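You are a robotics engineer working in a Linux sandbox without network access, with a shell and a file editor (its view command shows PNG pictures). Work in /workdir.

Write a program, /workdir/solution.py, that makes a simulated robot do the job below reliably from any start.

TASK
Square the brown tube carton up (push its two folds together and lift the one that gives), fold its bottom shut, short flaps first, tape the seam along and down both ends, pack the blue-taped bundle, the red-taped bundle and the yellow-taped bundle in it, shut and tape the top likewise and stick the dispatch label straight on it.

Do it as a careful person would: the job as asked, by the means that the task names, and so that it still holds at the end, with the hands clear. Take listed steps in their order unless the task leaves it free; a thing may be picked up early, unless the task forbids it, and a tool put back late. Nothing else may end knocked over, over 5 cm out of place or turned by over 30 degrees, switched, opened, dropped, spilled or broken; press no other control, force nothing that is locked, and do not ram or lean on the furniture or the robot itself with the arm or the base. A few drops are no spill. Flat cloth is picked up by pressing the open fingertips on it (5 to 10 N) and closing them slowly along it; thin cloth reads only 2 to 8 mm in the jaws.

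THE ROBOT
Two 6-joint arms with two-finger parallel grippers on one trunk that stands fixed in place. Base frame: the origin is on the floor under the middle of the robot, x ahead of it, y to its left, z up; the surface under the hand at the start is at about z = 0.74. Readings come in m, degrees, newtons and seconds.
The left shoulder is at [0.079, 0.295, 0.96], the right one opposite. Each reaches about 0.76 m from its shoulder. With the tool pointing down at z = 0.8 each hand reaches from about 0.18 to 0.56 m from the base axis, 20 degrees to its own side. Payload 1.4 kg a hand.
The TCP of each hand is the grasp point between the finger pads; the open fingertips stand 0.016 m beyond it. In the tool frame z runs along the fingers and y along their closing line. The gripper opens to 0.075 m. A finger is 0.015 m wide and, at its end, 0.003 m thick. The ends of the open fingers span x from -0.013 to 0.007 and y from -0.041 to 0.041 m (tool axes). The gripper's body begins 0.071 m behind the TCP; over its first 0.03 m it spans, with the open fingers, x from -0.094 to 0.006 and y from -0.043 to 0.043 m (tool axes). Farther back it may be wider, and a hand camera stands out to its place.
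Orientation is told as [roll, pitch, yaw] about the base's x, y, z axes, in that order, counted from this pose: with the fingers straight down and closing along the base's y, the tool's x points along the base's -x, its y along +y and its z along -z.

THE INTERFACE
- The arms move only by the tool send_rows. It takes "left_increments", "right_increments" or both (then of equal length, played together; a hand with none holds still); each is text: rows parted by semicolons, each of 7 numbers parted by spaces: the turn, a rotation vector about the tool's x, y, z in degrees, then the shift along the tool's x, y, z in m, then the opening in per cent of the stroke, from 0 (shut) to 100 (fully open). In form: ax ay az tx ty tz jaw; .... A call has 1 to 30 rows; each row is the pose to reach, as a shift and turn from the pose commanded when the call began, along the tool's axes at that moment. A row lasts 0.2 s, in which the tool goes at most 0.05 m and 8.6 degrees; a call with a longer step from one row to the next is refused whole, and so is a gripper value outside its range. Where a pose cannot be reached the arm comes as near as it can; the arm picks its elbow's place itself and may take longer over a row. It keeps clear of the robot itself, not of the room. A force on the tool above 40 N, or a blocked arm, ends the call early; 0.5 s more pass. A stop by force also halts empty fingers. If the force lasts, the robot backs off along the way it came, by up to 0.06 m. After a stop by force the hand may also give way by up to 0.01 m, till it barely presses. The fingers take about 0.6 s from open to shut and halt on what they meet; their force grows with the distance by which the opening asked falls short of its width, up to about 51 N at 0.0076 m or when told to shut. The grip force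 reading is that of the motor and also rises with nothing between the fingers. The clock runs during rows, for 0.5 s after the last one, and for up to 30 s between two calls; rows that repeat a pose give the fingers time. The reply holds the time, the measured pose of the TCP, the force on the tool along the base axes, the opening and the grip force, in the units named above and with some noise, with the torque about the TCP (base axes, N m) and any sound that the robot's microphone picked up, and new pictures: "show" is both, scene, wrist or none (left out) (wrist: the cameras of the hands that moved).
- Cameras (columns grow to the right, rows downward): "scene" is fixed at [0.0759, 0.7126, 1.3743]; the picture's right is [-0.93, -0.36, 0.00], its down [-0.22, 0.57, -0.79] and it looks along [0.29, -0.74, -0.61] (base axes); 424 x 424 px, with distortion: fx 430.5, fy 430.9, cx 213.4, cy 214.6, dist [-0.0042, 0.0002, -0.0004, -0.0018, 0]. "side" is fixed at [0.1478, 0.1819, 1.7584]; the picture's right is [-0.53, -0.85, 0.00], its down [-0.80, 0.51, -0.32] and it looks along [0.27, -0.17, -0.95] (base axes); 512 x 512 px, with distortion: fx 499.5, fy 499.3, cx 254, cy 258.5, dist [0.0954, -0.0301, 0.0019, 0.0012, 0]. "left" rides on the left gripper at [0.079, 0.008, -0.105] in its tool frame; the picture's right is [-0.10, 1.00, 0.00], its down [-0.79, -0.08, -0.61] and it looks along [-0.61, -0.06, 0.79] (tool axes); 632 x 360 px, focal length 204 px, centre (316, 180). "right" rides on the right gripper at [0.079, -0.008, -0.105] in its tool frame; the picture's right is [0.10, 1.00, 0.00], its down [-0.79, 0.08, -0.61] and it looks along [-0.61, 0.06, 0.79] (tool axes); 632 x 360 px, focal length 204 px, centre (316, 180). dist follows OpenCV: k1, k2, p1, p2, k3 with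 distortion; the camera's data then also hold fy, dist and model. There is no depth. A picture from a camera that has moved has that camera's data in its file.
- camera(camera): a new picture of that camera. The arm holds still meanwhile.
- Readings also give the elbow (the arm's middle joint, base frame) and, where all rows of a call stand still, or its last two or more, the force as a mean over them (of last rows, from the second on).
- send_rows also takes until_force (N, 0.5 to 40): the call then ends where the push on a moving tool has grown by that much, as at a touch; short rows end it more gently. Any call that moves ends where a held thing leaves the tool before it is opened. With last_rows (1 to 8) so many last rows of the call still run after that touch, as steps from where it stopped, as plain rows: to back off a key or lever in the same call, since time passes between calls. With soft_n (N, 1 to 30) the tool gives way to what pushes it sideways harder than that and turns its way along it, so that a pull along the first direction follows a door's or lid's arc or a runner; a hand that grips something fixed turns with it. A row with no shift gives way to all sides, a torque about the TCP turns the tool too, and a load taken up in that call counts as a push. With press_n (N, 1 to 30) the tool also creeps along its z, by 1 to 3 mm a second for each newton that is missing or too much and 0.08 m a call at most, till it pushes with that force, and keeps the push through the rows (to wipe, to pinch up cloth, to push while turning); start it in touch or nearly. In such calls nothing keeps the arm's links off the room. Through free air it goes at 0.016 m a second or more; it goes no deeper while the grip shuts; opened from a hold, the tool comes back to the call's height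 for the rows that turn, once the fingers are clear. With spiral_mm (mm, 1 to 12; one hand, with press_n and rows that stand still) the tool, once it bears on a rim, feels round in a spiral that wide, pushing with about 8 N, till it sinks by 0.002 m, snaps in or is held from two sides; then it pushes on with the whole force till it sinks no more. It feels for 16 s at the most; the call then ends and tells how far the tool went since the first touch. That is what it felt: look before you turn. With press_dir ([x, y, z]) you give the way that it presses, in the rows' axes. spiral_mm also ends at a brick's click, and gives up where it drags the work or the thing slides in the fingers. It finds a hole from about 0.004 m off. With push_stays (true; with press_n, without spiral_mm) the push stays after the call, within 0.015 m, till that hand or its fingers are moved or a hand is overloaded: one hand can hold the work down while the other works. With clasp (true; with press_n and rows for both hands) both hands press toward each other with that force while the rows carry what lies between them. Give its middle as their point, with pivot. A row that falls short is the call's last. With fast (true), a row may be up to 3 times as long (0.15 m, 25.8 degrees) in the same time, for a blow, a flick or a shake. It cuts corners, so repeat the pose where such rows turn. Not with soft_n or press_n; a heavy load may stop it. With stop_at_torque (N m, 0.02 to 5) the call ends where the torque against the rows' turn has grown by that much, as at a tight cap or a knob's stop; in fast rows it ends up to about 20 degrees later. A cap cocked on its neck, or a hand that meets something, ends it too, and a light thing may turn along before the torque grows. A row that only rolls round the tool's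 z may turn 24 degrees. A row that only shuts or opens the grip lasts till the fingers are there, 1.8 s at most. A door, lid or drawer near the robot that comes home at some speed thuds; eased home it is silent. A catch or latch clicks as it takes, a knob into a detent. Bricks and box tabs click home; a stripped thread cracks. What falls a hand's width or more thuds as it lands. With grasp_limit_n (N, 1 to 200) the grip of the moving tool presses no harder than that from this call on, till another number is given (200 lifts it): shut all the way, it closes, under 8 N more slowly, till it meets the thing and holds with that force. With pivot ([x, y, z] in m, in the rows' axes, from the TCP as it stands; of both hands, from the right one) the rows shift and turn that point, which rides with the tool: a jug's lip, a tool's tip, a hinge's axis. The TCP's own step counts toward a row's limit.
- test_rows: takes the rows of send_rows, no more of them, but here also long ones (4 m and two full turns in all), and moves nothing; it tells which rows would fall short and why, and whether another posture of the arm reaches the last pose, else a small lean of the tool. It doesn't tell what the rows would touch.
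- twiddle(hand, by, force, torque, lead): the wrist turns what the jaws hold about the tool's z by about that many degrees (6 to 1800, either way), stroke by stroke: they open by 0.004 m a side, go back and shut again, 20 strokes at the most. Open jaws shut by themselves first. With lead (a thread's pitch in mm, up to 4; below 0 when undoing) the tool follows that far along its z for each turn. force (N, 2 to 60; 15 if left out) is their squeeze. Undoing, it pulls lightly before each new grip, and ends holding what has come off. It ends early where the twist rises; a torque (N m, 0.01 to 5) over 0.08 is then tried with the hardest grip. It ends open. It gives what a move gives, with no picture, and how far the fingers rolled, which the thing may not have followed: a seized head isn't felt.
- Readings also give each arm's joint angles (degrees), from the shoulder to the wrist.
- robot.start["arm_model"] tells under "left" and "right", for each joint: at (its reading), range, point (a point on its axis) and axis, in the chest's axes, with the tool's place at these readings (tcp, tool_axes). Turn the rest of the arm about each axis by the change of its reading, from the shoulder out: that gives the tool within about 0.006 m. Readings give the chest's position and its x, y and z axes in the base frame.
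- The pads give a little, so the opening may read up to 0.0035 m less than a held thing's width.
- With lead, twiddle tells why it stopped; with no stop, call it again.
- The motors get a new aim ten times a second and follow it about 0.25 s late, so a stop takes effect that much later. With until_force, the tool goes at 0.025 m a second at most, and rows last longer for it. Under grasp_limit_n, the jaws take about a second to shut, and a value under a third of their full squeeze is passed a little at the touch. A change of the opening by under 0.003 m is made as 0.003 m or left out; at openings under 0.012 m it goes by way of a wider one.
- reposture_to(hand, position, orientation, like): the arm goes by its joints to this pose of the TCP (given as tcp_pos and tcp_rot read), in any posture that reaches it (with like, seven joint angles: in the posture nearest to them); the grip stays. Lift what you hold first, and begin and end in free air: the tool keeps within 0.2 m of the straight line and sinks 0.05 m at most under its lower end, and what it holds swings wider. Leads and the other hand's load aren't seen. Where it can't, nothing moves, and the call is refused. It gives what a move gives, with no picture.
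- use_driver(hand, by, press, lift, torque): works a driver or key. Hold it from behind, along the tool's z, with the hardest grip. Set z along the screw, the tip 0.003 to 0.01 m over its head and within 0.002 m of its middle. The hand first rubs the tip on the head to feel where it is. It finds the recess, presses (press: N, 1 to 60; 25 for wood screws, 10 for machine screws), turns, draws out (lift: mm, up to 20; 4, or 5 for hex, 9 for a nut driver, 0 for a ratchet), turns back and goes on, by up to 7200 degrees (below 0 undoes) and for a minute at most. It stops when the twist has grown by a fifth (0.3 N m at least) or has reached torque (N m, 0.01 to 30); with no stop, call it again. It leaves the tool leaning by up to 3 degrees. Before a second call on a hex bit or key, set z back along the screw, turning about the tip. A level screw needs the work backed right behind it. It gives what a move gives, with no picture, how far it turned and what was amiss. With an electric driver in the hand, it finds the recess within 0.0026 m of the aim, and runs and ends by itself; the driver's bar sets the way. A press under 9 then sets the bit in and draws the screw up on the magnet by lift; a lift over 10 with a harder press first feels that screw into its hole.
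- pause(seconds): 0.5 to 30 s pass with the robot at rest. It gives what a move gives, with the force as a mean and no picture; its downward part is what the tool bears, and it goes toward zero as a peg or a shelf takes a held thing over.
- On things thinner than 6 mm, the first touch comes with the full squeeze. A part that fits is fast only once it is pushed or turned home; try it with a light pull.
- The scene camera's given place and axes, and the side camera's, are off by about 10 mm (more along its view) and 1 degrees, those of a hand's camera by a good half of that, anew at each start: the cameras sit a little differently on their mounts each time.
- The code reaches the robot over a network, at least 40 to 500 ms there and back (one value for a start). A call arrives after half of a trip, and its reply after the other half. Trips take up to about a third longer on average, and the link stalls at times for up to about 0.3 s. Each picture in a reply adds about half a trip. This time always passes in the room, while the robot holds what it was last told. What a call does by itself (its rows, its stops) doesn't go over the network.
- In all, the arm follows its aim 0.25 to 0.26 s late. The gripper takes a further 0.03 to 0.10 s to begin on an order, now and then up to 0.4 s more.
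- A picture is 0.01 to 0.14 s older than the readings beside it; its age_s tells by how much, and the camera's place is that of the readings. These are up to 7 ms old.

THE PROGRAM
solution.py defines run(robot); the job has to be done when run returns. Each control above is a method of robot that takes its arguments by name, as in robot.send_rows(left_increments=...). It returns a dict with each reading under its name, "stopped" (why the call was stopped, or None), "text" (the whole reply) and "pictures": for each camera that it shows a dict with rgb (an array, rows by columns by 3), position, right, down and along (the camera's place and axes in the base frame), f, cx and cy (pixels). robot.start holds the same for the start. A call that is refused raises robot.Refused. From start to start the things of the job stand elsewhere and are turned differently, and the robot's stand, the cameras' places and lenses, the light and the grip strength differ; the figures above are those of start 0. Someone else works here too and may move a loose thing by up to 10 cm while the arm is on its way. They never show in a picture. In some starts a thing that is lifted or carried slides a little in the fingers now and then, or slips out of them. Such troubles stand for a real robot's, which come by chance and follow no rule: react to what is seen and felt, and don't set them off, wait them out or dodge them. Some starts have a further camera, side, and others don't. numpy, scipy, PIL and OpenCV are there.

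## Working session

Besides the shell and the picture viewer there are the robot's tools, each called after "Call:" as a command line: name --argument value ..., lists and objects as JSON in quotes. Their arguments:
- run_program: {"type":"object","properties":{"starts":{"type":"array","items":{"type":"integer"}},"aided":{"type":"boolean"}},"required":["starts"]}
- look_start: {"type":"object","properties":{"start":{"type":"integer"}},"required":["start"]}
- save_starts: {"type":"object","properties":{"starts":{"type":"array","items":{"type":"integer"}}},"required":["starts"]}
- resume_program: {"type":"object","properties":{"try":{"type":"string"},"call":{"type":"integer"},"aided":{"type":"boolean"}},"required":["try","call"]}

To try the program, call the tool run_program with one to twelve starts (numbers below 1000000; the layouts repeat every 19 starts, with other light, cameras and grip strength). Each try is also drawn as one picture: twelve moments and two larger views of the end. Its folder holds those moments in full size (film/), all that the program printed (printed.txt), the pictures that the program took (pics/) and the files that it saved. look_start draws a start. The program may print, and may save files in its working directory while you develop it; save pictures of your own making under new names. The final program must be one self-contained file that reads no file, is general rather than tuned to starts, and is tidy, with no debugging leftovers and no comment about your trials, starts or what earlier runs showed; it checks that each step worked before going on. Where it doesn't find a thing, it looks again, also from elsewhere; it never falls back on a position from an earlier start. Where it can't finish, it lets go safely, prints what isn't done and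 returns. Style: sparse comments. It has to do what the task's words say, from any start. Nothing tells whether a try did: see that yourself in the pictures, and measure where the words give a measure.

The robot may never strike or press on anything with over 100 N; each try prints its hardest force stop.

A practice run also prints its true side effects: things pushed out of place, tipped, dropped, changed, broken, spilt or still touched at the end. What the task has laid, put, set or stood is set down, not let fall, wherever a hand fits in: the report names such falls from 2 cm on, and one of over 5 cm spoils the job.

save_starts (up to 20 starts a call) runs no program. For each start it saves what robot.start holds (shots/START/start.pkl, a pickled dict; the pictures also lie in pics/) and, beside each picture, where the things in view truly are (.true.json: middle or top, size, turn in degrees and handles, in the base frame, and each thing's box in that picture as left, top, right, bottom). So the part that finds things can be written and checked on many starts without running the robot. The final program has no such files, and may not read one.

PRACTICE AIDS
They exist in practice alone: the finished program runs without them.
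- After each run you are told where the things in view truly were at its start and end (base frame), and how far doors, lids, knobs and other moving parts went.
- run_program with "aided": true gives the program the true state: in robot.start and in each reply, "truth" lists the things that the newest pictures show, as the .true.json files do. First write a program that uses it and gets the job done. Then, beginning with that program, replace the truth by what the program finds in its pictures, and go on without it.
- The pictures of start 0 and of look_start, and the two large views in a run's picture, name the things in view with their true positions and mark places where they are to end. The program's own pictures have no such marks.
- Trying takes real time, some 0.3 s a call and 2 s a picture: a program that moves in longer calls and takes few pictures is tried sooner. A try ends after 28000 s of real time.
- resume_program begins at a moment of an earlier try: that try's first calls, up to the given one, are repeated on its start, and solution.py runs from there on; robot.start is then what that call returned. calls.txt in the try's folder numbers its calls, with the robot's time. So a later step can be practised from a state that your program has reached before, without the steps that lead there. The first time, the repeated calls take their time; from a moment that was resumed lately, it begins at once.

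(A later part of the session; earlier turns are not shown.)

```bash
cd /workdir; cat src/sight.py src/dev.py mk.sh rs.py lib.py
```

```text
# ---------------------------------------------------------------- sight

def slab(pose, low, high):
    return pose @ np.array([(x, y, z) for x in (low[0], high[0]) for y in (low[1], high[1]) for z in (low[2], high[2])])


def drum(pose, radius, low, high, sides=16):
    a = np.arange(sides) * 2 * np.pi / sides
    return pose @ np.array([(radius * math.cos(t), radius * math.sin(t), z) for t in a for z in (low, high)])


def hand_solids(width):
    """The gripper as its own camera sees it, in tool axes."""
    fingers = [np.array([(x, s * (width / 2 + y), z) for x, y, z in (
        (0.007, 0, 0.016), (-0.010, 0, 0.016), (0.007, 0.004, 0.016), (0.008, 0, -0.072), (0.008, 0.031, -0.05),
        (0.008, 0.031, -0.072), (-0.06, 0, -0.05), (-0.06, 0.031, -0.05))]) for s in (1, -1)]
    return fingers + [slab(Pose(), (-0.09, -0.05, -0.12), (0.009, 0.05, -0.062))]


class View:
    """A picture, the place of its camera, and what of the robot may hide things in it."""

    def __init__(self, picture, pose, solids=(), balls=()):
        self.rgb = picture["rgb"].astype(np.float32)
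        self.pose, self.solids, self.balls = pose, solids, balls
        self.focal = vec(picture["f"], picture.get("fy", picture["f"]))
        self.centre = vec(picture["cx"], picture["cy"])
        self.dist = picture.get("dist")
        self.size = self.rgb.shape[:2]
        self.maps = {}

    def project(self, points, pose=None):
        pose = pose or self.pose
        local = (points - pose.p) @ pose.R
        xy = local[..., :2] / np.maximum(local[..., 2:], 0.005)
        if self.dist is not None:
            k1, k2, p1, p2, k3 = self.dist
            x, y = xy[..., 0], xy[..., 1]
            r = np.minimum(x * x + y * y, 0.7)
            grow = 1 + r * (k1 + r * (k2 + r * k3))
            xy = np.stack([x * grow + 2 * p1 * x * y + p2 * (r + 2 * x * x), y * grow + p1 * (r + 2 * y * y) + 2 * p2 * x * y], -1)
        return xy * self.focal + self.centre

    def depth(self, points):
        return (points - self.pose.p) @ self.pose.R[:, 2]

    def paint(self, solids):
        mask = np.zeros(self.size, np.uint8)
        for solid in solids:
            depth = self.depth(solid) - 0.01
            if (depth < 0).any():
                cuts = [a + (b - a) * da / (da - db) for a, da in zip(solid, depth) for b, db in zip(solid, depth) if da > 0 > db]
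                solid = np.array([*solid[depth > 0], *cuts])
            if len(solid):
                cv2.fillConvexPoly(mask, cv2.convexHull(np.int32(self.project(solid) * 16)), 1, shift=4)
        return mask

    def hidden(self, depth):
        mask = self.paint(self.solids)
        for *centre, radius in self.balls:
            d = self.depth(vec(*centre))
            if 0.02 < d < depth:
                spot = np.clip(self.project(vec(*centre)), -3000, 3000)
                slant = np.linalg.norm(centre - self.pose.p) / d
                cv2.circle(mask, tuple(spot.astype(int)), int(min(radius * slant * self.focal[0] / d, 1000)), 1, -1)
        return cv2.dilate(mask, np.ones((9, 9), np.uint8))

    def tint(self, colour):
        """For each pixel, how surely it has that colour."""
        if colour not in self.maps:
            r, g, b = np.moveaxis(cv2.GaussianBlur(self.rgb, (0, 0), 0.7), -1, 0)
            self.maps[colour] = np.clip(TINTS[colour](r, g, b, r + g + b + 30), 0, 1).astype(np.float32)
        return self.maps[colour]


TINTS = {
    "card": lambda r, g, b, s: ((r - b) / s - 0.08) / 0.09,
    "white": lambda r, g, b, s: (np.minimum(r, b) - 110) / 70,
}


def pick(image, spots, outside=0.0):
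    spots = np.float32(spots)
    return cv2.remap(image, spots[..., 0], spots[..., 1], cv2.INTER_LINEAR, borderValue=outside)


def outline(view, solids, step=4.0):
    """Points on the outline of some convex solids: two corners, the share between them, and the outward normal."""
    first, found = 0, []
    for solid in solids:
        spots = view.project(solid)
        if (view.depth(solid) > 0.02).all():
            hull = cv2.convexHull(np.float32(spots), returnPoints=False).ravel()
            for i, j in zip(hull, np.roll(hull, -1)):
                along = spots[j] - spots[i]
                length = np.linalg.norm(along)
                count = min(int(length / step + 0.6), 150)
                found += [(first + i, first + j, (k + 0.5) / count, along[1] / length, -along[0] / length) for k in range(count)]
        first += len(solid)
    found = np.array(found).reshape(-1, 5)
    if not len(found):
        return found
    points = between(np.vstack(solids), found)
    spots = view.project(points)
    covered = pick(view.paint(solids).astype(np.float32), (spots + 2.5 * found[:, 3:])[None])[0] > 0.3
    masked = pick(view.hidden(view.depth(points).mean() + 0.03).astype(np.float32), spots[None], 1.0)[0] > 0
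    inside = ((spots > 3) & (spots < vec(*view.size[::-1]) - 4)).all(1)
    return found[inside & ~covered & ~masked]


def between(corners, samples):
    a, b = corners[samples[:, 0].astype(int)], corners[samples[:, 1].astype(int)]
    return a + samples[:, 2:3] * (b - a)


def seek(view, colour, spots, normals, reach):
    """How far along each normal the colour ends, and how clearly."""
    t = np.arange(-reach - 3, reach + 3.01, 0.5)
    profile = pick(view.tint(colour), spots[:, None] + t[:, None] * normals[:, None], np.nan)
    side = 6 if reach > 5 else 4
    step = cv2.filter2D(profile, -1, np.float32([[1] * side + [0] + [-1] * side]) / side)
    step = np.nan_to_num(step[:, 6:-6])
    best = (step * (1 - 0.3 * (t[6:-6] / reach) ** 2)).argmax(1)
    shift, clear = t[6:-6][best], step[np.arange(len(best)), best]
    t = np.arange(-2.5, 2.51, 0.5)
    colours = pick(view.rgb, spots[:, None] + (shift[:, None] + t)[..., None] * normals[:, None])
    inner, outer = colours[:, :2].mean(1), colours[:, -2:].mean(1)
    share = np.einsum("ntc,nc->nt", colours - outer[:, None], inner - outer) / (((inner - outer) ** 2).sum(1)[:, None] + 1)
    return shift + 0.5 * (np.clip(share, 0, 1).sum(1) - len(t) / 2), clear


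def adjust(world, start, spread, views, reaches=(24, 12, 6, 3)):
    """Fits a model's outlines to pictures. world(values) gives solids by colour and the cameras' poses."""
    start, spread = np.array(start, float), np.array(spread, float)
    x = np.zeros(len(start))
    for reach in reaches:
        shapes, poses = world(start + x * spread)
        marks, tried = [], 0
        for k, view in enumerate(views):
            view.pose = poses[k] if poses else view.pose
            for n, (colour, solids) in enumerate(shapes):
                samples = outline(view, solids)
                if len(samples):
                    spots = view.project(between(np.vstack(solids), samples))
                    shift, clear = seek(view, colour, spots, samples[:, 3:], reach)
                    good = clear > 0.4
                    marks.append((k, n, samples[good], ((spots * samples[:, 3:]).sum(1) + shift)[good]))
                    tried += len(samples)

        def misses(x):
            shapes, poses = world(start + x * spread)
            corners = [np.vstack(solids) for _, solids in shapes]
            return np.concatenate([np.zeros(0)] + [
                (views[k].project(between(corners[n], samples), poses and poses[k]) * samples[:, 3:]).sum(1) - aim
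                for k, n, samples, aim in marks])

        miss = misses(x)
        slope = np.column_stack([(misses(x + d) - miss) / 0.001 for d in 0.001 * np.eye(len(x))])
        change = np.zeros(len(x))
        for scale in np.geomspace(reach, max(reach / 6, 0.7), 8):
            weight = 1 / (1 + ((miss + slope @ change) / scale) ** 2) ** 2 / (3 * scale) ** 2
            normal = slope.T @ (slope * weight[:, None]) + np.eye(len(x))
            change = -np.linalg.solve(normal, slope.T @ (weight * miss) + x)
        x = x + change
    miss = misses(x)
    return Fit(start + x * spread, np.linalg.inv(normal) * np.outer(spread, spread), (np.abs(miss) < 1.5).sum(), tried, miss)


class Fit:
    def __init__(self, values, covariance, matched, tried, miss):
        self.values, self.covariance, self.matched, self.miss = values, covariance, matched, miss
        self.share = matched / max(tried, 1)
        self.doubt = np.sqrt(np.diag(covariance))


import pickle
np.set_printoptions(precision=4, suppress=True, linewidth=200)
def truth(reply):
    t = reply.get("truth") or []
    if isinstance(t, dict): t = t.get("things", t)
    return {x["name"]: x for x in t}
def st(A, tag=""):
    r = A.last
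    print("[%s] t=%.1f stop=%s" % (tag, r["time_s"], r["stopped"]), {k: v for k, v in r.items() if "sound" in k or "heard" in k})
    for h in HANDS:
        m = A.read(h); d = (m.p - A.cmd[h].p) * 1000
        print("   ", h[0], m, "err", d.round(1), rotvec(m.R @ A.cmd[h].R.T).round(1), "F", r[h + "_force"], "w", r[h + "_width"], r[h + "_grasp_force"])
def tr(A, cams=("scene", "side"), tag=""):
    T = {}
    for c in cams:
        T.update(truth(A.robot.camera(camera=c)))
    c = T.get("brown tube carton")
    print("   TRUTH", tag, c and (c["centre"], c["yaw"], c["tilt"]), T.get("brown tube carton inside", {}).get("top"),
          {n[18:].replace(" flap", ""): t["now"] for n, t in T.items() if "now" in t})
    for n, t in T.items():
        if not any(k in n for k in ("carton", "leaflet", "bundle", "feeder", "label", "gun")): print("      ", t)
    return T
def chk(h, *poses):
    for g in poses:
        q, m = solve(h, g)
        if m < 1: print("UNREACHABLE", h, g, q.round(0), round(m, 1))
def tr(A, cams=("scene", "side"), tag=""):
    T = {}
    for c in cams:
        T.update(truth(A.robot.camera(camera=c)))
    c = T.get("brown tube carton")
    ab = lambda n: "".join(w[0] for w in n[18:].replace(" flap", "").replace("back", "kack").split())
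    print("   T", tag, c and (c["centre"], c["yaw"], c["tilt"]), T.get("brown tube carton inside", {}).get("top"),
          " ".join("%s=%.0f" % (ab(n), t["now"]) for n, t in sorted(T.items()) if "now" in t))
    for n, t in T.items():
        if not any(k in n for k in ("carton", "leaflet", "bundle", "feeder", "label", "gun")): print("      ", t)
    return T
def st(A, tag="", hands=HANDS):
    r = A.last
    print("[%s] t=%.0f %s" % (tag, r["time_s"], r["stopped"] or ""), [l for l in r["text"].split("\n") if "sound" in l or "hear" in l] or "")
    for h in hands:
        m = A.read(h); d = (m.p - A.cmd[h].p) * 1000
        print("   %s (%.3f %.3f %.3f|%.0f %.0f %.0f) e[%.0f %.0f %.0f] push[%.1f %.1f %.1f] w%.1f" % (h[0], *m.p, *to_rpy(m.R), *d, *A.felt(h), r[h + "_width"]*1000))
STD = ("time_s", "left_", "right_", "chest ", "left joints allow", "right joints allow")
class Spy:
    def __init__(self, robot):
        self.r = robot; self.start = robot.start; self.Refused = robot.Refused; self.n = 0
    def __getattr__(self, name):
        f = getattr(self.r, name)
        def g(**kw):
            r = f(**kw); self.n += 1
            extra = [l for l in r["text"].split("\n") if l and not l.startswith(STD) and l != "taken"]
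            if extra: print("   <%d %s> %s" % (self.n, name, " | ".join(extra)[:400]))
            return r
        return g
def fing(p, R, side, w):
    """pose that puts the tip of the finger on tool-y side 'side' (+1/-1) at p, with opening w"""
    return Pose(vec(*p) - R@(TIP+vec(0,side*w/2,0)), R)
def servo(A, h, goal, n=2, speed=0.05):
    for i in range(n):
        e = goal.p - A.read(h).p
        if np.abs(e).max() < 0.0008: break
        A.move(**{h: A.cmd[h].moved(e)}, speed=speed)
LOG = []
_send = Arms.send
def _logged(self, rows, **o):
    ok = _send(self, rows, **o)
    LOG.append(dict({k: v for k, v in self.last.items() if k not in ("pictures",)}, cmd={h: (self.cmd[h].p, self.cmd[h].R) for h in HANDS}, ok=ok, jaw=dict(self.jaw)))
    pickle.dump(LOG, open("log.pkl", "wb"))
    return ok
Arms.send = _logged
STD = STD + ("stops so far",)
def restore(A):
    r = RESTORE
    for h in HANDS: A.cmd[h] = Pose(*r["cmd"][h]); A.jaw[h] = r["jaw"][h]
def gun(A, cams=("right",)):
    for c in cams:
        for n,t in truth(A.robot.camera(camera=c)).items():
            if 'gun' in n or 'tape ' in n or n.endswith('tape'): print('   G', {k:v for k,v in t.items() if k not in ('box',)})
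def gunpose(p, head, h, nose=(0.145,-0.046,0)):
    z = -rz(head)[:,0]; s = rz(head+90)[:,0]
    x = -(s*math.cos(math.radians(h)) + UP*math.sin(math.radians(h)))
    R = np.column_stack([x, np.cross(z,x), z])
    return Pose(vec(*p) - R@vec(*nose), R)
def loaded(hand, pose, H, force=(0,0,0), mass=4.9, com=(0.0,0,0), nose=(0.145,-0.046,0)):
    q = solve(hand, pose)[0]
    t = levers(hand, q, H@vec(*com)) @ (UP*mass) + levers(hand, q, H@vec(*nose)) @ vec(*force)
    return chain(hand, q + t/STIFFNESS)[2]
_mv = Arms.move
def _strict(self, soft=False, **kw):
    ok = _mv(self, **kw)
    if not ok and not soft: st(self, "FAILED"); raise RuntimeError("move failed")
    return ok
Arms.move = _strict
#!/bin/bash
cd /workdir; cat src/base.py src/space.py src/motion.py src/dev.py "$@" > solution.py; python3 -m py_compile solution.py
# usage: rs.py RUN CALL  -> prints a RESTORE line with the commanded poses at that call
import pickle,sys,numpy as np
run,call=sys.argv[1],int(sys.argv[2])
t=[float(l.split()[1]) for l in open('runs/%s/calls.txt'%run) if int(l.split()[0])==call][0]
L=pickle.load(open('runs/%s/log.pkl'%run,'rb')); r=min(L,key=lambda r:abs(r['time_s']-t))
assert abs(r['time_s']-t)<0.4,(t,r['time_s'])
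print('RESTORE =',repr(dict(cmd={h:(p.round(6).tolist(),R.round(7).tolist()) for h,(p,R) in r['cmd'].items()},jaw=r.get('jaw',dict(left=0,right=40)))))
import math

import cv2
import numpy as np
from scipy.optimize import least_squares
from scipy.sparse.csgraph import shortest_path
from scipy.spatial.transform import Rotation

UP = np.array([0.0, 0.0, 1.0])
DOWN_POSE = np.diag([-1.0, 1.0, -1.0])
HANDS = ("left", "right")


def vec(*a):
    return np.array(a, float)


def unit(v):
    v = np.asarray(v, float)
    return v / (np.linalg.norm(v) + 1e-12)


def turn(axis, deg):
    return Rotation.from_rotvec(unit(axis) * math.radians(deg)).as_matrix()


def rx(deg):
    return turn((1, 0, 0), deg)


def ry(deg):
    return turn((0, 1, 0), deg)


def rz(deg):
    return turn((0, 0, 1), deg)


def rotvec(R):
    return np.degrees(Rotation.from_matrix(R).as_rotvec())


def from_rotvec(v):
    return Rotation.from_rotvec(np.radians(v)).as_matrix()


def wrap(deg, period=360.0):
    return (deg + period / 2) % period - period / 2


def heading(v):
    return math.degrees(math.atan2(v[1], v[0]))


class Pose:
    def __init__(self, p=(0, 0, 0), R=None):
        self.p = np.array(p, float)
        self.R = np.eye(3) if R is None else np.array(R, float)

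    def __matmul__(self, o):
        if isinstance(o, Pose):
            return Pose(self.p + (self.R @ o.p[..., None])[..., 0], self.R @ o.R)
        return np.asarray(o, float) @ self.R.T + self.p

    def __getitem__(self, i):
        return Pose(self.p[i], self.R[i])

    def inv(self):
        return Pose(-self.R.T @ self.p, self.R.T)

    def moved(self, *d):
        return Pose(self.p + np.ravel(d), self.R)

    def turned(self, R, about):
        return Pose(about + R @ (self.p - about), R @ self.R)

    def blend(self, o, t):
        return Pose(self.p + t * (o.p - self.p), self.R @ from_rotvec(t * rotvec(self.R.T @ o.R)))

    def gap(self, o):
        return np.linalg.norm(o.p - self.p), np.linalg.norm(rotvec(self.R.T @ o.R))

    def __repr__(self):
        return "(%.4f %.4f %.4f | %.1f %.1f %.1f)" % (*self.p, *to_rpy(self.R))


def from_rpy(rpy):
    return Rotation.from_euler("xyz", rpy, degrees=True).as_matrix() @ DOWN_POSE


def to_rpy(R):
    M = R @ DOWN_POSE
    return [math.degrees(math.atan2(M[2, 1], M[2, 2])), math.degrees(-math.asin(np.clip(M[2, 0], -1, 1))),
            math.degrees(math.atan2(M[1, 0], M[0, 0]))]


def tool_axes(fingers, camera_side):
    """Orientation with the fingers along one direction and the hand camera toward another."""
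    z = unit(fingers)
    x = unit(camera_side - z * np.dot(camera_side, z))
    return np.column_stack([x, np.cross(z, x), z])


def aim(yaw, lean=0.0, roll=0.0):
    """Fingers down, leaning outward along the heading yaw, then rolled about themselves."""
    return rz(yaw) @ ry(-lean) @ DOWN_POSE @ rz(roll)


# ---------------------------------------------------------------- kinematics

ROOT = {"left": vec(0.06, 0.3, 0.96), "right": vec(0.06, -0.3, 0.96)}
UPPER, FORE, FORE_BEND = 0.264, math.hypot(0.245, 0.06), math.degrees(math.atan2(0.06, 0.245))
WRIST_LINK, WRIST_TO_TCP = 0.074, vec(0.044, 0.0, 0.1663)
LEVEL_POSE = np.array([[0, 0, 1.0], [0, 1, 0], [-1, 0, 0]])
LOW, HIGH = vec(-148, -88, 2, -88, -88, -118), vec(148, 118, 175, 88, 88, 118)


def joints_of(hand, reading):
    q = reading[hand + "_joint angles"]
    s = -1 if hand == "left" else 1
    return vec(s * q[0], q[1], q[3], q[4], -s * (q[5] - 90), s * q[6])


def joint_readings(hand, q):
    s = -1 if hand == "left" else 1
    return [s * q[0], q[1], 0.0, q[2], q[3], 90 - s * q[4], s * q[5]]


def chain(hand, q):
    """Points and axes of the six joints, and the tool's pose."""
    R1 = rz(q[0])
    shoulder = ROOT[hand] + R1 @ vec(0.02, 0, 0)
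    elbow = shoulder + R1 @ ry(q[1]) @ vec(0, 0, UPPER)
    R3 = R1 @ ry(q[1] + q[2] - 90)
    knuckle = elbow + R3 @ vec(0.245, 0, 0.06)
    R4 = R3 @ ry(q[3])
    wrist = knuckle + R4 @ vec(WRIST_LINK, 0, 0)
    R6 = R4 @ rz(q[4]) @ rx(q[5]) @ LEVEL_POSE
    points = np.array([ROOT[hand], shoulder, elbow, knuckle, wrist, wrist])
    axes = np.array([UP, R1[:, 1], R1[:, 1], R1[:, 1], R4[:, 2], R6[:, 2]])
    return points, axes, Pose(wrist + R6 @ WRIST_TO_TCP, R6)


def solve(hand, pose):
    """Joint angles for one or many poses, and their least distance from a limit in degrees (below 0: out of reach)."""
    wx, wy, wz = np.moveaxis(pose.p - pose.R @ WRIST_TO_TCP - ROOT[hand], -1, 0)
    q1 = np.arctan2(wy, wx)
    c, s = np.cos(q1), np.sin(q1)
    across = [c * pose.R[..., 1, k] - s * pose.R[..., 0, k] for k in range(3)]
    pitch = np.arctan2(-pose.R[..., 2, 2], c * pose.R[..., 0, 2] + s * pose.R[..., 1, 2])
    r = np.hypot(wx, wy) - 0.02 - WRIST_LINK * np.cos(pitch)
    z = wz + WRIST_LINK * np.sin(pitch)
    d = np.hypot(r, z)
    bend = np.arccos(np.clip((d * d - UPPER ** 2 - FORE ** 2) / (2 * UPPER * FORE), -1, 1))
    q2 = np.arctan2(r, z) - np.arctan2(FORE * np.sin(bend), UPPER + FORE * np.cos(bend))
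    q3 = bend + math.radians(FORE_BEND)
    q = wrap(np.degrees(np.stack([q1, q2, q3, pitch - q2 - q3 + math.pi / 2, np.arcsin(np.clip(across[2], -1, 1)),
                                  np.arctan2(across[0], across[1])], -1)))
    return q, np.minimum(np.minimum(q - LOW, HIGH - q).min(-1), (UPPER + FORE - 0.004 - d) * 500)


TIP = vec(-0.002, 0.0, 0.016)


def at_tip(point, R):
    return Pose(np.asarray(point, float) - R @ TIP, R)


STIFFNESS = np.radians([80, 80, 80, 11, 10, 10])
LAG = vec(0.2, 0.42, 0.1, 0.15, 0.17, 0.18)
JITTER = vec(0.25, 0.45, 0.3, 0.3, 0.3, 0.3)


def levers(hand, q, point):
    """Joint torques for a unit force along each base axis at a point of the tool."""
    points, axes, pose = chain(hand, q)
    return np.cross(axes, pose @ point - points)


def pushing(hand, pose, force, point=TIP):
    """The command under which the soft arm stands at this pose while it pushes with this force."""
    q = solve(hand, pose)[0]
    return chain(hand, q + levers(hand, q, point) @ np.asarray(force, float) / STIFFNESS)[2]


# ---------------------------------------------------------------- room to move

TABLE = 0.74
FINGER = np.array([(-0.003, 0, 0.009, 0.007), (-0.010, 0, -0.008, 0.012), (-0.022, 0, -0.026, 0.015),
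                   (-0.045, 0, -0.046, 0.017), (-0.010, 0, -0.050, 0.017)])
HAND = np.array([(x, y, -0.088, 0.022) for x in (-0.075, -0.012) for y in (-0.024, 0.024)]
                + [(x, y, -0.105, 0.012) for x in (-0.07, -0.02) for y in (-0.053, 0.053)]
                + [(-0.044, 0, -0.125, 0.038), (0.04, 0, -0.125, 0.012), (0.086, 0, -0.113, 0.022)])
ARM_GAP = 0.035
SWEEP = vec(7, 7, 6, 4.5, 3.5, 2)


class Box:
    def __init__(self, pose, half):
        self.pose, self.half = pose, np.array(half, float)

    def distance(self, points):
        d = np.abs((points - self.pose.p) @ self.pose.R) - self.half
        return np.linalg.norm(np.maximum(d, 0), axis=-1) + np.minimum(d.max(-1), 0)


BEAM = Box(Pose((0.06, 0, 0.805)), (0.12, 0.41, 0.03))
MAST = Box(Pose((-0.047, 0, 1.3)), (0.035, 0.035, 0.5))
FLOOR = Box(Pose((0.5, 0, TABLE - 0.5)), (1, 1, 0.5))


def spins(axis, deg):
    deg = np.asarray(deg, float)
    return Rotation.from_euler(axis, deg.reshape(-1, 1), degrees=True).as_matrix().reshape(deg.shape + (3, 3))


def forward(hand, q):
    """The tool's poses and the elbow, knuckle and wrist for many sets of joint angles."""
    R1 = spins("z", q[..., 0])
    R3 = R1 @ spins("y", q[..., 1] + q[..., 2] - 90)
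    R4 = R3 @ spins("y", q[..., 3])
    elbow = ROOT[hand] + 0.02 * R1[..., 0] + UPPER * (R1 @ spins("y", q[..., 1]))[..., 2]
    knuckle = elbow + R3 @ vec(0.245, 0, 0.06)
    wrist = knuckle + WRIST_LINK * R4[..., 0]
    R = R4 @ spins("z", q[..., 4]) @ spins("x", q[..., 5]) @ LEVEL_POSE
    return Pose(wrist + R @ WRIST_TO_TCP, R), elbow, knuckle, wrist


def balls(hand, q, jaw=0.0, held=None):
    """Centres and radii of balls that fill the fingers, the hand, the arm from the elbow on and what it holds."""
    pose, elbow, knuckle, wrist = forward(hand, q)
    spread = vec(0, jaw * 0.000375, 0, 0)
    tool = np.vstack([FINGER + spread, FINGER - spread, HAND] + ([] if held is None else [held]))
    arm = np.stack([wrist, knuckle] + [elbow + t * (knuckle - elbow) for t in (0, 0.25, 0.5, 0.75)], -2)
    centres = pose.p[..., None, :] + tool[:, :3] @ np.swapaxes(pose.R, -1, -2)
    return np.concatenate([centres, arm], -2), np.append(tool[:, 3], [0.042] + [0.045] * 5)


class Room:
    """What one arm has to keep clear of; its fingers may touch some of the boxes."""

    def __init__(self, hand, boxes=(), touching=(), other=None, jaw=0.0, held=None):
        self.hand, self.boxes, self.touching, self.other, self.jaw, self.held = hand, boxes, touching, other, jaw, held

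    def clearance(self, q):
        """The lesser of the joints' margin in degrees and the gap in mm."""
        centres, radii = balls(self.hand, q, self.jaw, self.held)
        score = 3 * np.minimum(q - LOW, HIGH - q).min(-1)
        for first, group in ((0, (BEAM, MAST, *self.boxes)), (2 * len(FINGER), self.touching)):
            for box in group:
                score = np.minimum(score, 1000 * (box.distance(centres[..., first:, :]) - radii[first:]).min(-1))
        if self.other is not None:
            gaps = np.linalg.norm(centres[..., None, :] - self.other[0], axis=-1) - radii[:, None] - self.other[1]
            score = np.minimum(score, 1000 * (gaps.min((-1, -2)) - ARM_GAP))
        return score

    def ease(self, pose):
        q, margin = solve(self.hand, pose)
        return np.minimum(3 * margin, self.clearance(q))

    def route(self, a, b, gap=25.0):
        """Joint angles that lead from a to b clear of everything, or None."""
        rng = np.random.default_rng(0)
        first, last = self.clearance(a) - 2, self.clearance(b) - 2
        far = lambda u, v: np.linalg.norm((u - v) * SWEEP, axis=-1)
        free = lambda q: self.clearance(q) > np.minimum(gap, np.minimum(first + 0.1 * far(q, a), last + 0.1 * far(q, b)))
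        line = lambda u, v: np.linspace(u, v, 2 + int(far(u, v) / 6))
        if free(line(a, b)).all():
            return [a, b]
        for count in (120, 500):
            around = [c + rng.normal(size=(count, 6)) * s / SWEEP for c, s in ((a, 25), (b, 25), (a, 70), (b, 70), ((a + b) / 2, 110))]
            nodes = np.vstack(around)
            nodes = np.vstack([a, b, nodes[free(nodes)]])
            cost = far(nodes[:, None], nodes) ** 1.3 + 60
            checked = set()
            for _ in range(4 * count):
                before = shortest_path(cost, indices=0, return_predecessors=True)[1]
                way = [1]
                while way[0] > 0:
                    way.insert(0, before[way[0]])
                if way[0] < 0:
                    break
                blocked = [e for e in zip(way, way[1:]) if e not in checked and not free(line(*nodes[list(e)])).all()]
                if not blocked:
                    return list(nodes[way])
                checked.update(set(zip(way, way[1:])) - set(blocked))
                for i, j in blocked:
                    cost[i, j] = cost[j, i] = 0
        return None


def aims(yaws, leans, rolls):
    """Many orientations at once, and their yaw, lean and roll."""
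    grid = np.array(np.meshgrid(yaws, leans, rolls, indexing="ij"), float).reshape(3, -1).T
    return spins("z", grid[:, 0]) @ spins("y", -grid[:, 1]) @ DOWN_POSE @ spins("z", grid[:, 2]), grid
```

```bash
cd /workdir; for f in e8 sq e6 stand flaps turn; do echo "#### $f"; cat exp/$f.py; done
```

```text
#### e8

def shift_bundle(A, c, yaw, to):
    R = aim(wrap(yaw+90,180))
    g = Pose((c[0],c[1],0.763), R); A.swing(left=g.moved(0,0,0.10)); A.grip(left=75)
    A.move(left=g, speed=0.1); A.grip(left=0, options=dict(grasp_limit_n=20)); 
    A.move(left=g.moved(0,0,0.08), speed=0.1); st(A,'lifted',['left'])
    p = Pose((*to,0.763), aim(0)); A.move(left=[p.moved(0,0,0.08),p], speed=0.12); A.grip(left=75); A.move(left=p.moved(0,0,0.1))

def run(robot):
    robot = Spy(robot); A = Arms(robot)
    shift_bundle(A,(0.426,0.141),-94,(0.37,0.38)); shift_bundle(A,(0.435,0.068),86,(0.37,0.31))
    RL = ry(-8)@aim(-140)
    L = at_tip((0.318,-0.095,0.74), RL)
    RR = tool_axes((0,1,-0.75),(-1,0,0))
    side = 1 if RR[2,1] < 0 else -1
    R0 = fing((0.355,-0.39,0.738), RR, side, 0.075)
    A.swing(left=L.moved(0,0,0.12), right=R0.moved(0,0,0.05)); A.grip(left=0,right=100, options=dict(grasp_limit_n=200))
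    A.move(left=L.moved(0,0,0.015), right=R0.moved(0,0,0.02), speed=0.1)
    A.move(left=pushing('left',L,(0,0,-2.5)), right=R0, speed=0.03); st(A,'down')
    z = A.read('left').p[2]
    g = Pose((L.p[0],L.p[1],z+0.0058), RL)
    for dx in (0,0.008,0.015,0.022):
        A.exact('left', g.moved(dx,0,0), tolerance=vec(0.004,0.004,0.0012))
    g = Pose(A.read('left').p, RL).moved(0,0,-0.003)
    A.move(left=pushing('left',g,(0.3,0,-3)), speed=0.04); print('height over table', A.read('left').p[2]-z)
    A.move(left=pushing('left',g,(0.5,0,-12)), speed=0.04); st(A,'press',['left']); tr(A, ('left',))
    x = 0.355 + max(0, A.read('left').p[0]-0.337)
    B = vec(x,-0.21,0.743)
    F = TIP+vec(0,side*0.0375,0)
    def arc(a, r=0.15, n=5, l=2):
        c, s = math.cos(math.radians(a)), math.sin(math.radians(a))
        return pushing('right', fing(B + vec(0,-r*c, r*s-0.003), RR, side, 0.075), (0,n*c+l*s,l*c-n*s), F)
    A.move(right=arc(0,l=-1), speed=0.03); st(A,'under',['right'])
    A.move(right=[arc(a) for a in (2,4,6,10,15,20,24)], speed=0.03); st(A,'24',['right']); tr(A, ('right','scene'))
    A.move(right=arc(25,r=0.125,n=3), speed=0.03); st(A,'deeper',['right']); tr(A, ('right','scene'))
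    g = Pose(A.read('left').p, RL)
    A.move(left=[g, g.moved(-0.02,0,0.01)], speed=0.05); st(A,'unpinned'); tr(A, ('right','scene'))
    RL = tool_axes((0,-1,-1),(-1,0,0))
    L = at_tip((x,0.06,0.741), RL); chk('left',L)
    A.move(left=[g.moved(-0.03,0.12,0.02), L.moved(0,0.02,0.04), L], speed=0.1); st(A,'at A'); tr(A, ('right','scene'))
#### sq

def run(robot):
    robot = Spy(robot); A = Arms(robot); restore(A)
    r = A.read('right')
    A.move(right=[r.moved(0,-0.03,-0.03), r.moved(0,-0.07,-0.04), r.moved(0,-0.07,0.03)], left=A.read('left').moved(0,0.02,0.03), speed=0.06); A.grip(right=0)
    T = tr(A, ('right','scene')); c = T['brown tube carton']; C = Pose(c['centre'], rz(c['yaw']))
    RR = tool_axes((0,0.27,-1),(-1,0,0)); RL = tool_axes((0,-0.6,-1),(-1,0,0))
    B = C@vec(0.12,0,0.001); Apt = C@vec(-0.123,0,0.000); u = C.R[:,0]
    def both(a, f, out=0):
        c, s = math.cos(math.radians(a)), math.sin(math.radians(a))
        p = B + u*(0.16*c+0.004+out) + UP*(0.16*s-0.010); d = unit(Apt-p)
        return pushing('left', at_tip(Apt-u*out,RL), -f*d*vec(1,1,0)+vec(0,0,-1.5)*(f>0)), pushing('right', at_tip(p, RR), f*d+vec(0,0,0.5))
    L,R = both(5,0,0.012); chk('left',L); chk('right',R)
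    A.move(left=[L.moved(0,0,0.03),L], right=[R.moved(0,0,0.06),R], speed=0.08); st(A,'down')
    for aa,f in (((5,),3),((5,),8),((5,),12),((10,15),12),((20,25,30),8),((35,40,45),6),((50,60,70),4),((80,90),3)):
        P = [both(a,f) for a in aa]; chk('right',P[-1][1])
        A.move(left=[p[0] for p in P], right=[p[1] for p in P], speed=0.04); st(A,str(aa[-1])+' %d'%f); tr(A, ('right',))
#### e6

def run(robot):
    robot = Spy(robot); A = Arms(robot); restore(A)
    C = Pose((0.472,-0.082,0.742), rz(-92)); u = C.R[:,0]
    RL = tool_axes((0,-1,-0.68),(-1,0,0)); Apt = C@vec(-0.123,0,0.002)
    def at(a, f, down=0, out=0):
        c, s = math.cos(math.radians(a)), math.sin(math.radians(a))
        RR = tool_axes((0.15,np.interp(a,(90,115),(0.27,-0.15)),-1),(-1,0,0))
        p = C@vec(0.12,0,0.001) + (u*c+UP*s)*0.146 + (u*s-UP*c)*(0.006+out)
        chk('right', at_tip(p,RR))
        return pushing('right', at_tip(p, RR), -f*u-UP*down)
    A.move(left=pushing('left', at_tip(Apt,RL), 1.5*u), speed=0.04); st(A,'lean'); tr(A, ('left',))
    A.move(right=[at(a,1.5,d) for a,d in ((95,0),(100,0.3),(105,0.7),(110,1),(115,1.5))], speed=0.04); st(A,'115'); tr(A, ('left',))
    A.move(right=at(117,0.5,3), speed=0.04); st(A,'down'); tr(A, ('left',))
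    l = A.read('left'); A.move(left=[l.moved(0,0.1,0.005), l.moved(0,0.22,0.12)], speed=0.1); st(A,'alone',['right']); tr(A, ('left',))
    for top in (135,150,165):
        A.move(right=[at(a,0.3,3) for a in np.arange(120,top+1,5)], speed=0.06); st(A,str(top),['right']); T = tr(A, ('left',))
        c = T['brown tube carton']; C = Pose(c['centre'], rz(c['yaw']))
        A.move(right=[at(a,0.3,1) for a in np.arange(top,109,-5)]+[at(a,0) for a in np.arange(105,59,-10)], speed=0.06); T = tr(A, ('left',), 'rest')
        c = T['brown tube carton']; C = Pose(c['centre'], rz(c['yaw']))
        A.move(right=[at(a,0.7,1) for a in np.arange(70,120,5)], speed=0.05); tr(A, ('left',), 'again')
#### stand

CORN = np.array([(a*0.124,b*0.131,c*0.084) for a in (1,-1) for b in (1,-1) for c in (1,-1)])
def stand(A, yaw1):
    r = A.read('right'); A.move(right=r.moved(0,-0.08,0.04), speed=0.1)
    T = tr(A, ('left','scene'))
    c = T['brown tube carton']; th = T['brown tube carton left wall']['now']
    K = Pose(c['centre'], rz(c['yaw'])) @ Pose((0.16*math.cos(math.radians(th)),0,0.0018+0.16*math.sin(math.radians(th))-0.08))
    head, bend = 33, 20
    f = vec(-math.sin(math.radians(head)), math.cos(math.radians(head)), 0)
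    G = at_tip((0.035,-0.1305+0.035,0.0818), tool_axes(f, np.cross(f,UP)))
    hinge = vec(0,-0.0505,0.0818)
    def carried(t, tilt, lift):
        R = rz(c['yaw'] + (yaw1-c['yaw'])*t) @ rx(-tilt)
        p = K.p + t*(vec(0.40,0.0,0)-K.p); p[2] = 0.74 + lift - (CORN@R.T)[:,2].min()
        return Pose(p,R)
    first = K@G.turned(rx(-bend), hinge)
    path = [carried(t, 20+60*t, 0.04)@G for t in np.linspace(0,1,7)]
    chk('right', first, *path)
    pre = first.moved(0,0,-0.012)@Pose((0,0,-0.05)); chk('right',pre)
    A.swing(right=pre.moved(0,-0.03,0.06)); A.grip(right=70); A.move(right=pre, speed=0.1); A.move(right=first.moved(0,0,-0.012), speed=0.05)
    A.move(right=first, jaw=dict(right=0), hold=3)
    for part in (path[:1],path[1:4],path[4:]):
        A.move(right=[pushing('right',P,(0,0,1)) for P in part], speed=0.08, spin=25)
    E = carried(1,90,0); pivot = E@vec(0,0.131,-0.082)
    arc = [E.turned(turn(E.R[:,0], 90-a), pivot) @ G.turned(rx(a-80), hinge) for a in (70,80,90)]; chk('right',*arc)
    A.move(right=arc[0], speed=0.05)
    A.move(right=arc[1:], speed=0.05)
    A.grip(right=60); A.move(right=arc[-1]@Pose((0,0,-0.07)), speed=0.06)

def frame(T):
    c = T['brown tube carton']; w = [t['now'] if 'back' not in n else 180-t['now'] for n,t in T.items() if n.endswith('wall') and 'now' in t]; th = math.radians(w[0])
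    C = Pose(c['centre'], rz(c['yaw']))
    return Pose(C@vec(0.08*math.cos(th),0,0) + rz(c['yaw'])@vec(0,0.0018+0.08*math.sin(th),0.0505), rz(c['yaw']+180))
#### flaps
HALF = {0: 0.1218, 1: 0.0818}; FLAP = {0: 0.074, 1: 0.08}
def frame(T):
    c = T['brown tube carton']; w = [t['now'] if 'back' not in n else 180-t['now'] for n,t in T.items() if n.endswith('wall') and 'now' in t]; th = math.radians(w[0])
    C = Pose(c['centre'], rz(c['yaw']))
    return Pose(C@vec(0.08*math.cos(th),0,0) + rz(c['yaw'])@vec(0,0.0018+0.08*math.sin(th),0.0505), rz(c['yaw']+180))
def flap(S, k, a):
    """k quarter turns from S.x; axes: x = outer normal, y = along hinge, z = along flap"""
    return S @ Pose(R=rz(90*k)) @ Pose((HALF[k%2],0,0), ry(-a))
def boxes_of(S, angles):
    h = S.p[2]-TABLE
    body = [Box(flap(S,k,0)@Pose((0,0,-h/2)), (0.002,HALF[1-k%2],h/2)) for k in range(4)]
    return body, [Box(flap(S,k,a)@Pose((0,0,FLAP[k%2]/2)), (0.002,HALF[1-k%2]-0.004,FLAP[k%2]/2)) for k,a in enumerate(angles)]
def side(S, d):
    return int(round(wrap(heading(d)-heading(S.R[:,0]))/90))%4
HOME = {'left': Pose((0.30,0.33,1.0),aim(0,10)), 'right': Pose((0.30,-0.33,1.0),aim(0,10))}
def yaw_to(A, S, centre, turn_by, ang):
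    kk = side(S, vec(1,0,0)); k = side(S, vec(0,-1,0)); n = flap(S,k,0).R[:,0]
    body, fl = boxes_of(S,ang)
    P = at_tip(flap(S,kk,0)@vec(0,0,0.055)+n*0.04, aim(heading(-n),30))
    E = Pose((*centre,S.p[2]), rz(turn_by)@S.R); G = S.inv()@P
    A.go('left',HOME['left'],body+fl); A.grip(right=50); A.go('right',P.moved(0,0,0.045),body+fl); A.move(right=P, speed=0.08); A.grip(right=0)
    A.move(right=[pushing('right',(S.blend(E,t)@G).moved(0,0,0.02),(0,0,1)) for t in np.linspace(0,1,7)]+[E@G], speed=0.08, spin=25)
    A.grip(right=50); A.move(right=(E@G).moved(0,0,0.05), speed=0.08)
EDGE = vec(0.007,0,-0.012); LENS = vec(0.085,0,-0.103)
def toward(S, d): return S@Pose(R=rz(90*side(S,d)))
def ramp(A, w, S, ang):
    body, fl = boxes_of(S,ang); R = aim(heading(S.R[:,0])-3,72)
    def at(a, f=0, up=0):
        return pushing(w, Pose(flap(S,0,a)@vec(0,0,0.074)+UP*up-R@EDGE, R), f*R[:,0], EDGE)
    A.go(w, at(0,up=0.04), body+fl); A.move(**{w:at(0,up=0.01)}, speed=0.1)
    A.move(**{w:[at(a,f) for a,f in ((0,3),(10,5),(20,6),(35,7),(50,7),(65,7),(80,7))]}, speed=0.05)
    A.move(**{w:[at(a) for a in (65,45,25)]+[at(10,up=0.03)]}, speed=0.1)
ROLLER = vec(0.145,-0.046,0)
def gun_at(S, x, z, h):
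    """S.x = travel direction; roller centre at (x,0,z) in S"""
    R = S.R @ ry(-h) @ np.array([[-1,0,0],[0,0,1.0],[0,1,0]])
    return Pose(S@vec(x,0,z) - R@ROLLER, R)
def rgrip(lean): return Pose((-0.060,-0.017,-0.006), aim(180,lean))
GUNB = np.array([(-0.14,-0.017,0,0.022),(-0.10,-0.017,0,0.022),(0.025,0.005,0,0.062),(0.10,-0.025,0,0.032),(0.14,-0.043,0,0.029)])
def heldballs(H, B): return np.c_[H@B[:,:3], B[:,3]]
def everything(A, cams):
    seen = {}
    for c in cams: seen.update(truth(A.robot.camera(camera=c)))
    for n,t in seen.items():
        if not any(k in n for k in ("flap","wall","leaflet","bundle","label","inside")): print('   E', {k:v for k,v in t.items() if k not in ('box','size','foot_top_z','handles')})
    print('   ', ' '.join('%s=%.0f'%(n[18:],t['now']) for n,t in seen.items() if 'now' in t and 'bottom' in n))
EYE = {h: Pose((0.079,s*0.008,-0.105), np.column_stack([unit((-0.10*s,1,0)),unit((-0.79,-0.08*s,-0.61)),unit((-0.61,-0.06*s,0.79))])) for h,s in (('left',1),('right',-1))}
def view(A, hand, target, froms, obs):
    """best pose with the camera at one of froms looking at target"""
    R, grid = aims(range(-150,151,15), range(-40,91,10), range(-60,61,30)); best=(-99,None)
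    for p in froms:
        d = unit(vec(*target)-p); dc = np.einsum('nij,i->nj', R@EYE[hand].R, d)
        ok = (dc[:,2]>0.75)&(dc[:,1]<0.0)&(dc[:,1]>-0.5)
        P = Pose(p-R[ok]@EYE[hand].p, R[ok]); e = A.room(hand,[FLOOR,*obs]).ease(P); e = np.minimum(e,30)+10*dc[ok,2]
        if len(e) and e.max()>best[0]: best=(e.max(),P[e.argmax()])
    return best[1]
#### turn
def cart(A, cams=('scene','side')):
    T = {}
    for c in cams: T.update(truth(A.robot.camera(camera=c)))
    for n in ('brown tube carton','brown tube carton back wall','brown tube carton inside'):
        if n in T: print('   ', n[12:], {k:v for k,v in T[n].items() if k in ('centre','top','yaw','tilt')})
    return T
def tip_over(A, c0, y0, c1, y1, ext, grips, f=6):
    corners = np.array([(x,0,z) for x in ext[0] for z in ext[1]])
    def body(t, up):
        R = rz(y0+(y1-y0)*t)@ry(90*t)
        return Pose((*(np.array(c0)+(np.array(c1)-c0)*t), TABLE-(corners@R.T)[:,2].min()+up), R)
    def at(h, B, out=0, f=0, w=0):
        s = 1 if h=='left' else -1; p0,tilt,cam = grips[h]
        R = B.R@ry(p0)@rz(-s*tilt)@rx(cam*90)@LEVEL_POSE
        g = at_tip(B@vec(0,s*(0.0836+out),0), R); chk(h,g)
        return pushing(h, g, -s*f*B.R[:,1]+UP*w)
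    box = lambda B: [Box(B@Pose((np.mean(ext[0]),0,np.mean(ext[1]))), (np.ptp(ext[0])/2,0.0836,np.ptp(ext[1])/2))]
    B = body(0,0); A.grip(left=0, right=80)
    for h in HANDS: A.go(h, at(h,B,0.035), box(B))
    A.move(**{h:[at(h,B,0.008)] for h in HANDS}, speed=0.08); A.move(**{h:[at(h,B,0,f)] for h in HANDS}, speed=0.03); st(A,'clasp'); cart(A)
    A.move(**{h:[at(h,body(0,0.015),0,f,0.5)]+[at(h,body(t,0.02),0,f,0.5) for t in (0.15,0.3,0.5)] for h in HANDS}, speed=0.08, spin=25); st(A,'half'); cart(A)
    A.move(**{h:[at(h,body(t,0.02),0,f,0.5) for t in (0.7,0.85,1)] for h in HANDS}, speed=0.08, spin=25); st(A,'end'); cart(A)
    B = body(1,-0.003); A.move(**{h:[at(h,B,0,f)] for h in HANDS}, speed=0.04)
    A.move(**{h:[at(h,B,0.005),at(h,B,0.035)] for h in HANDS}, speed=0.06); cart(A)
```

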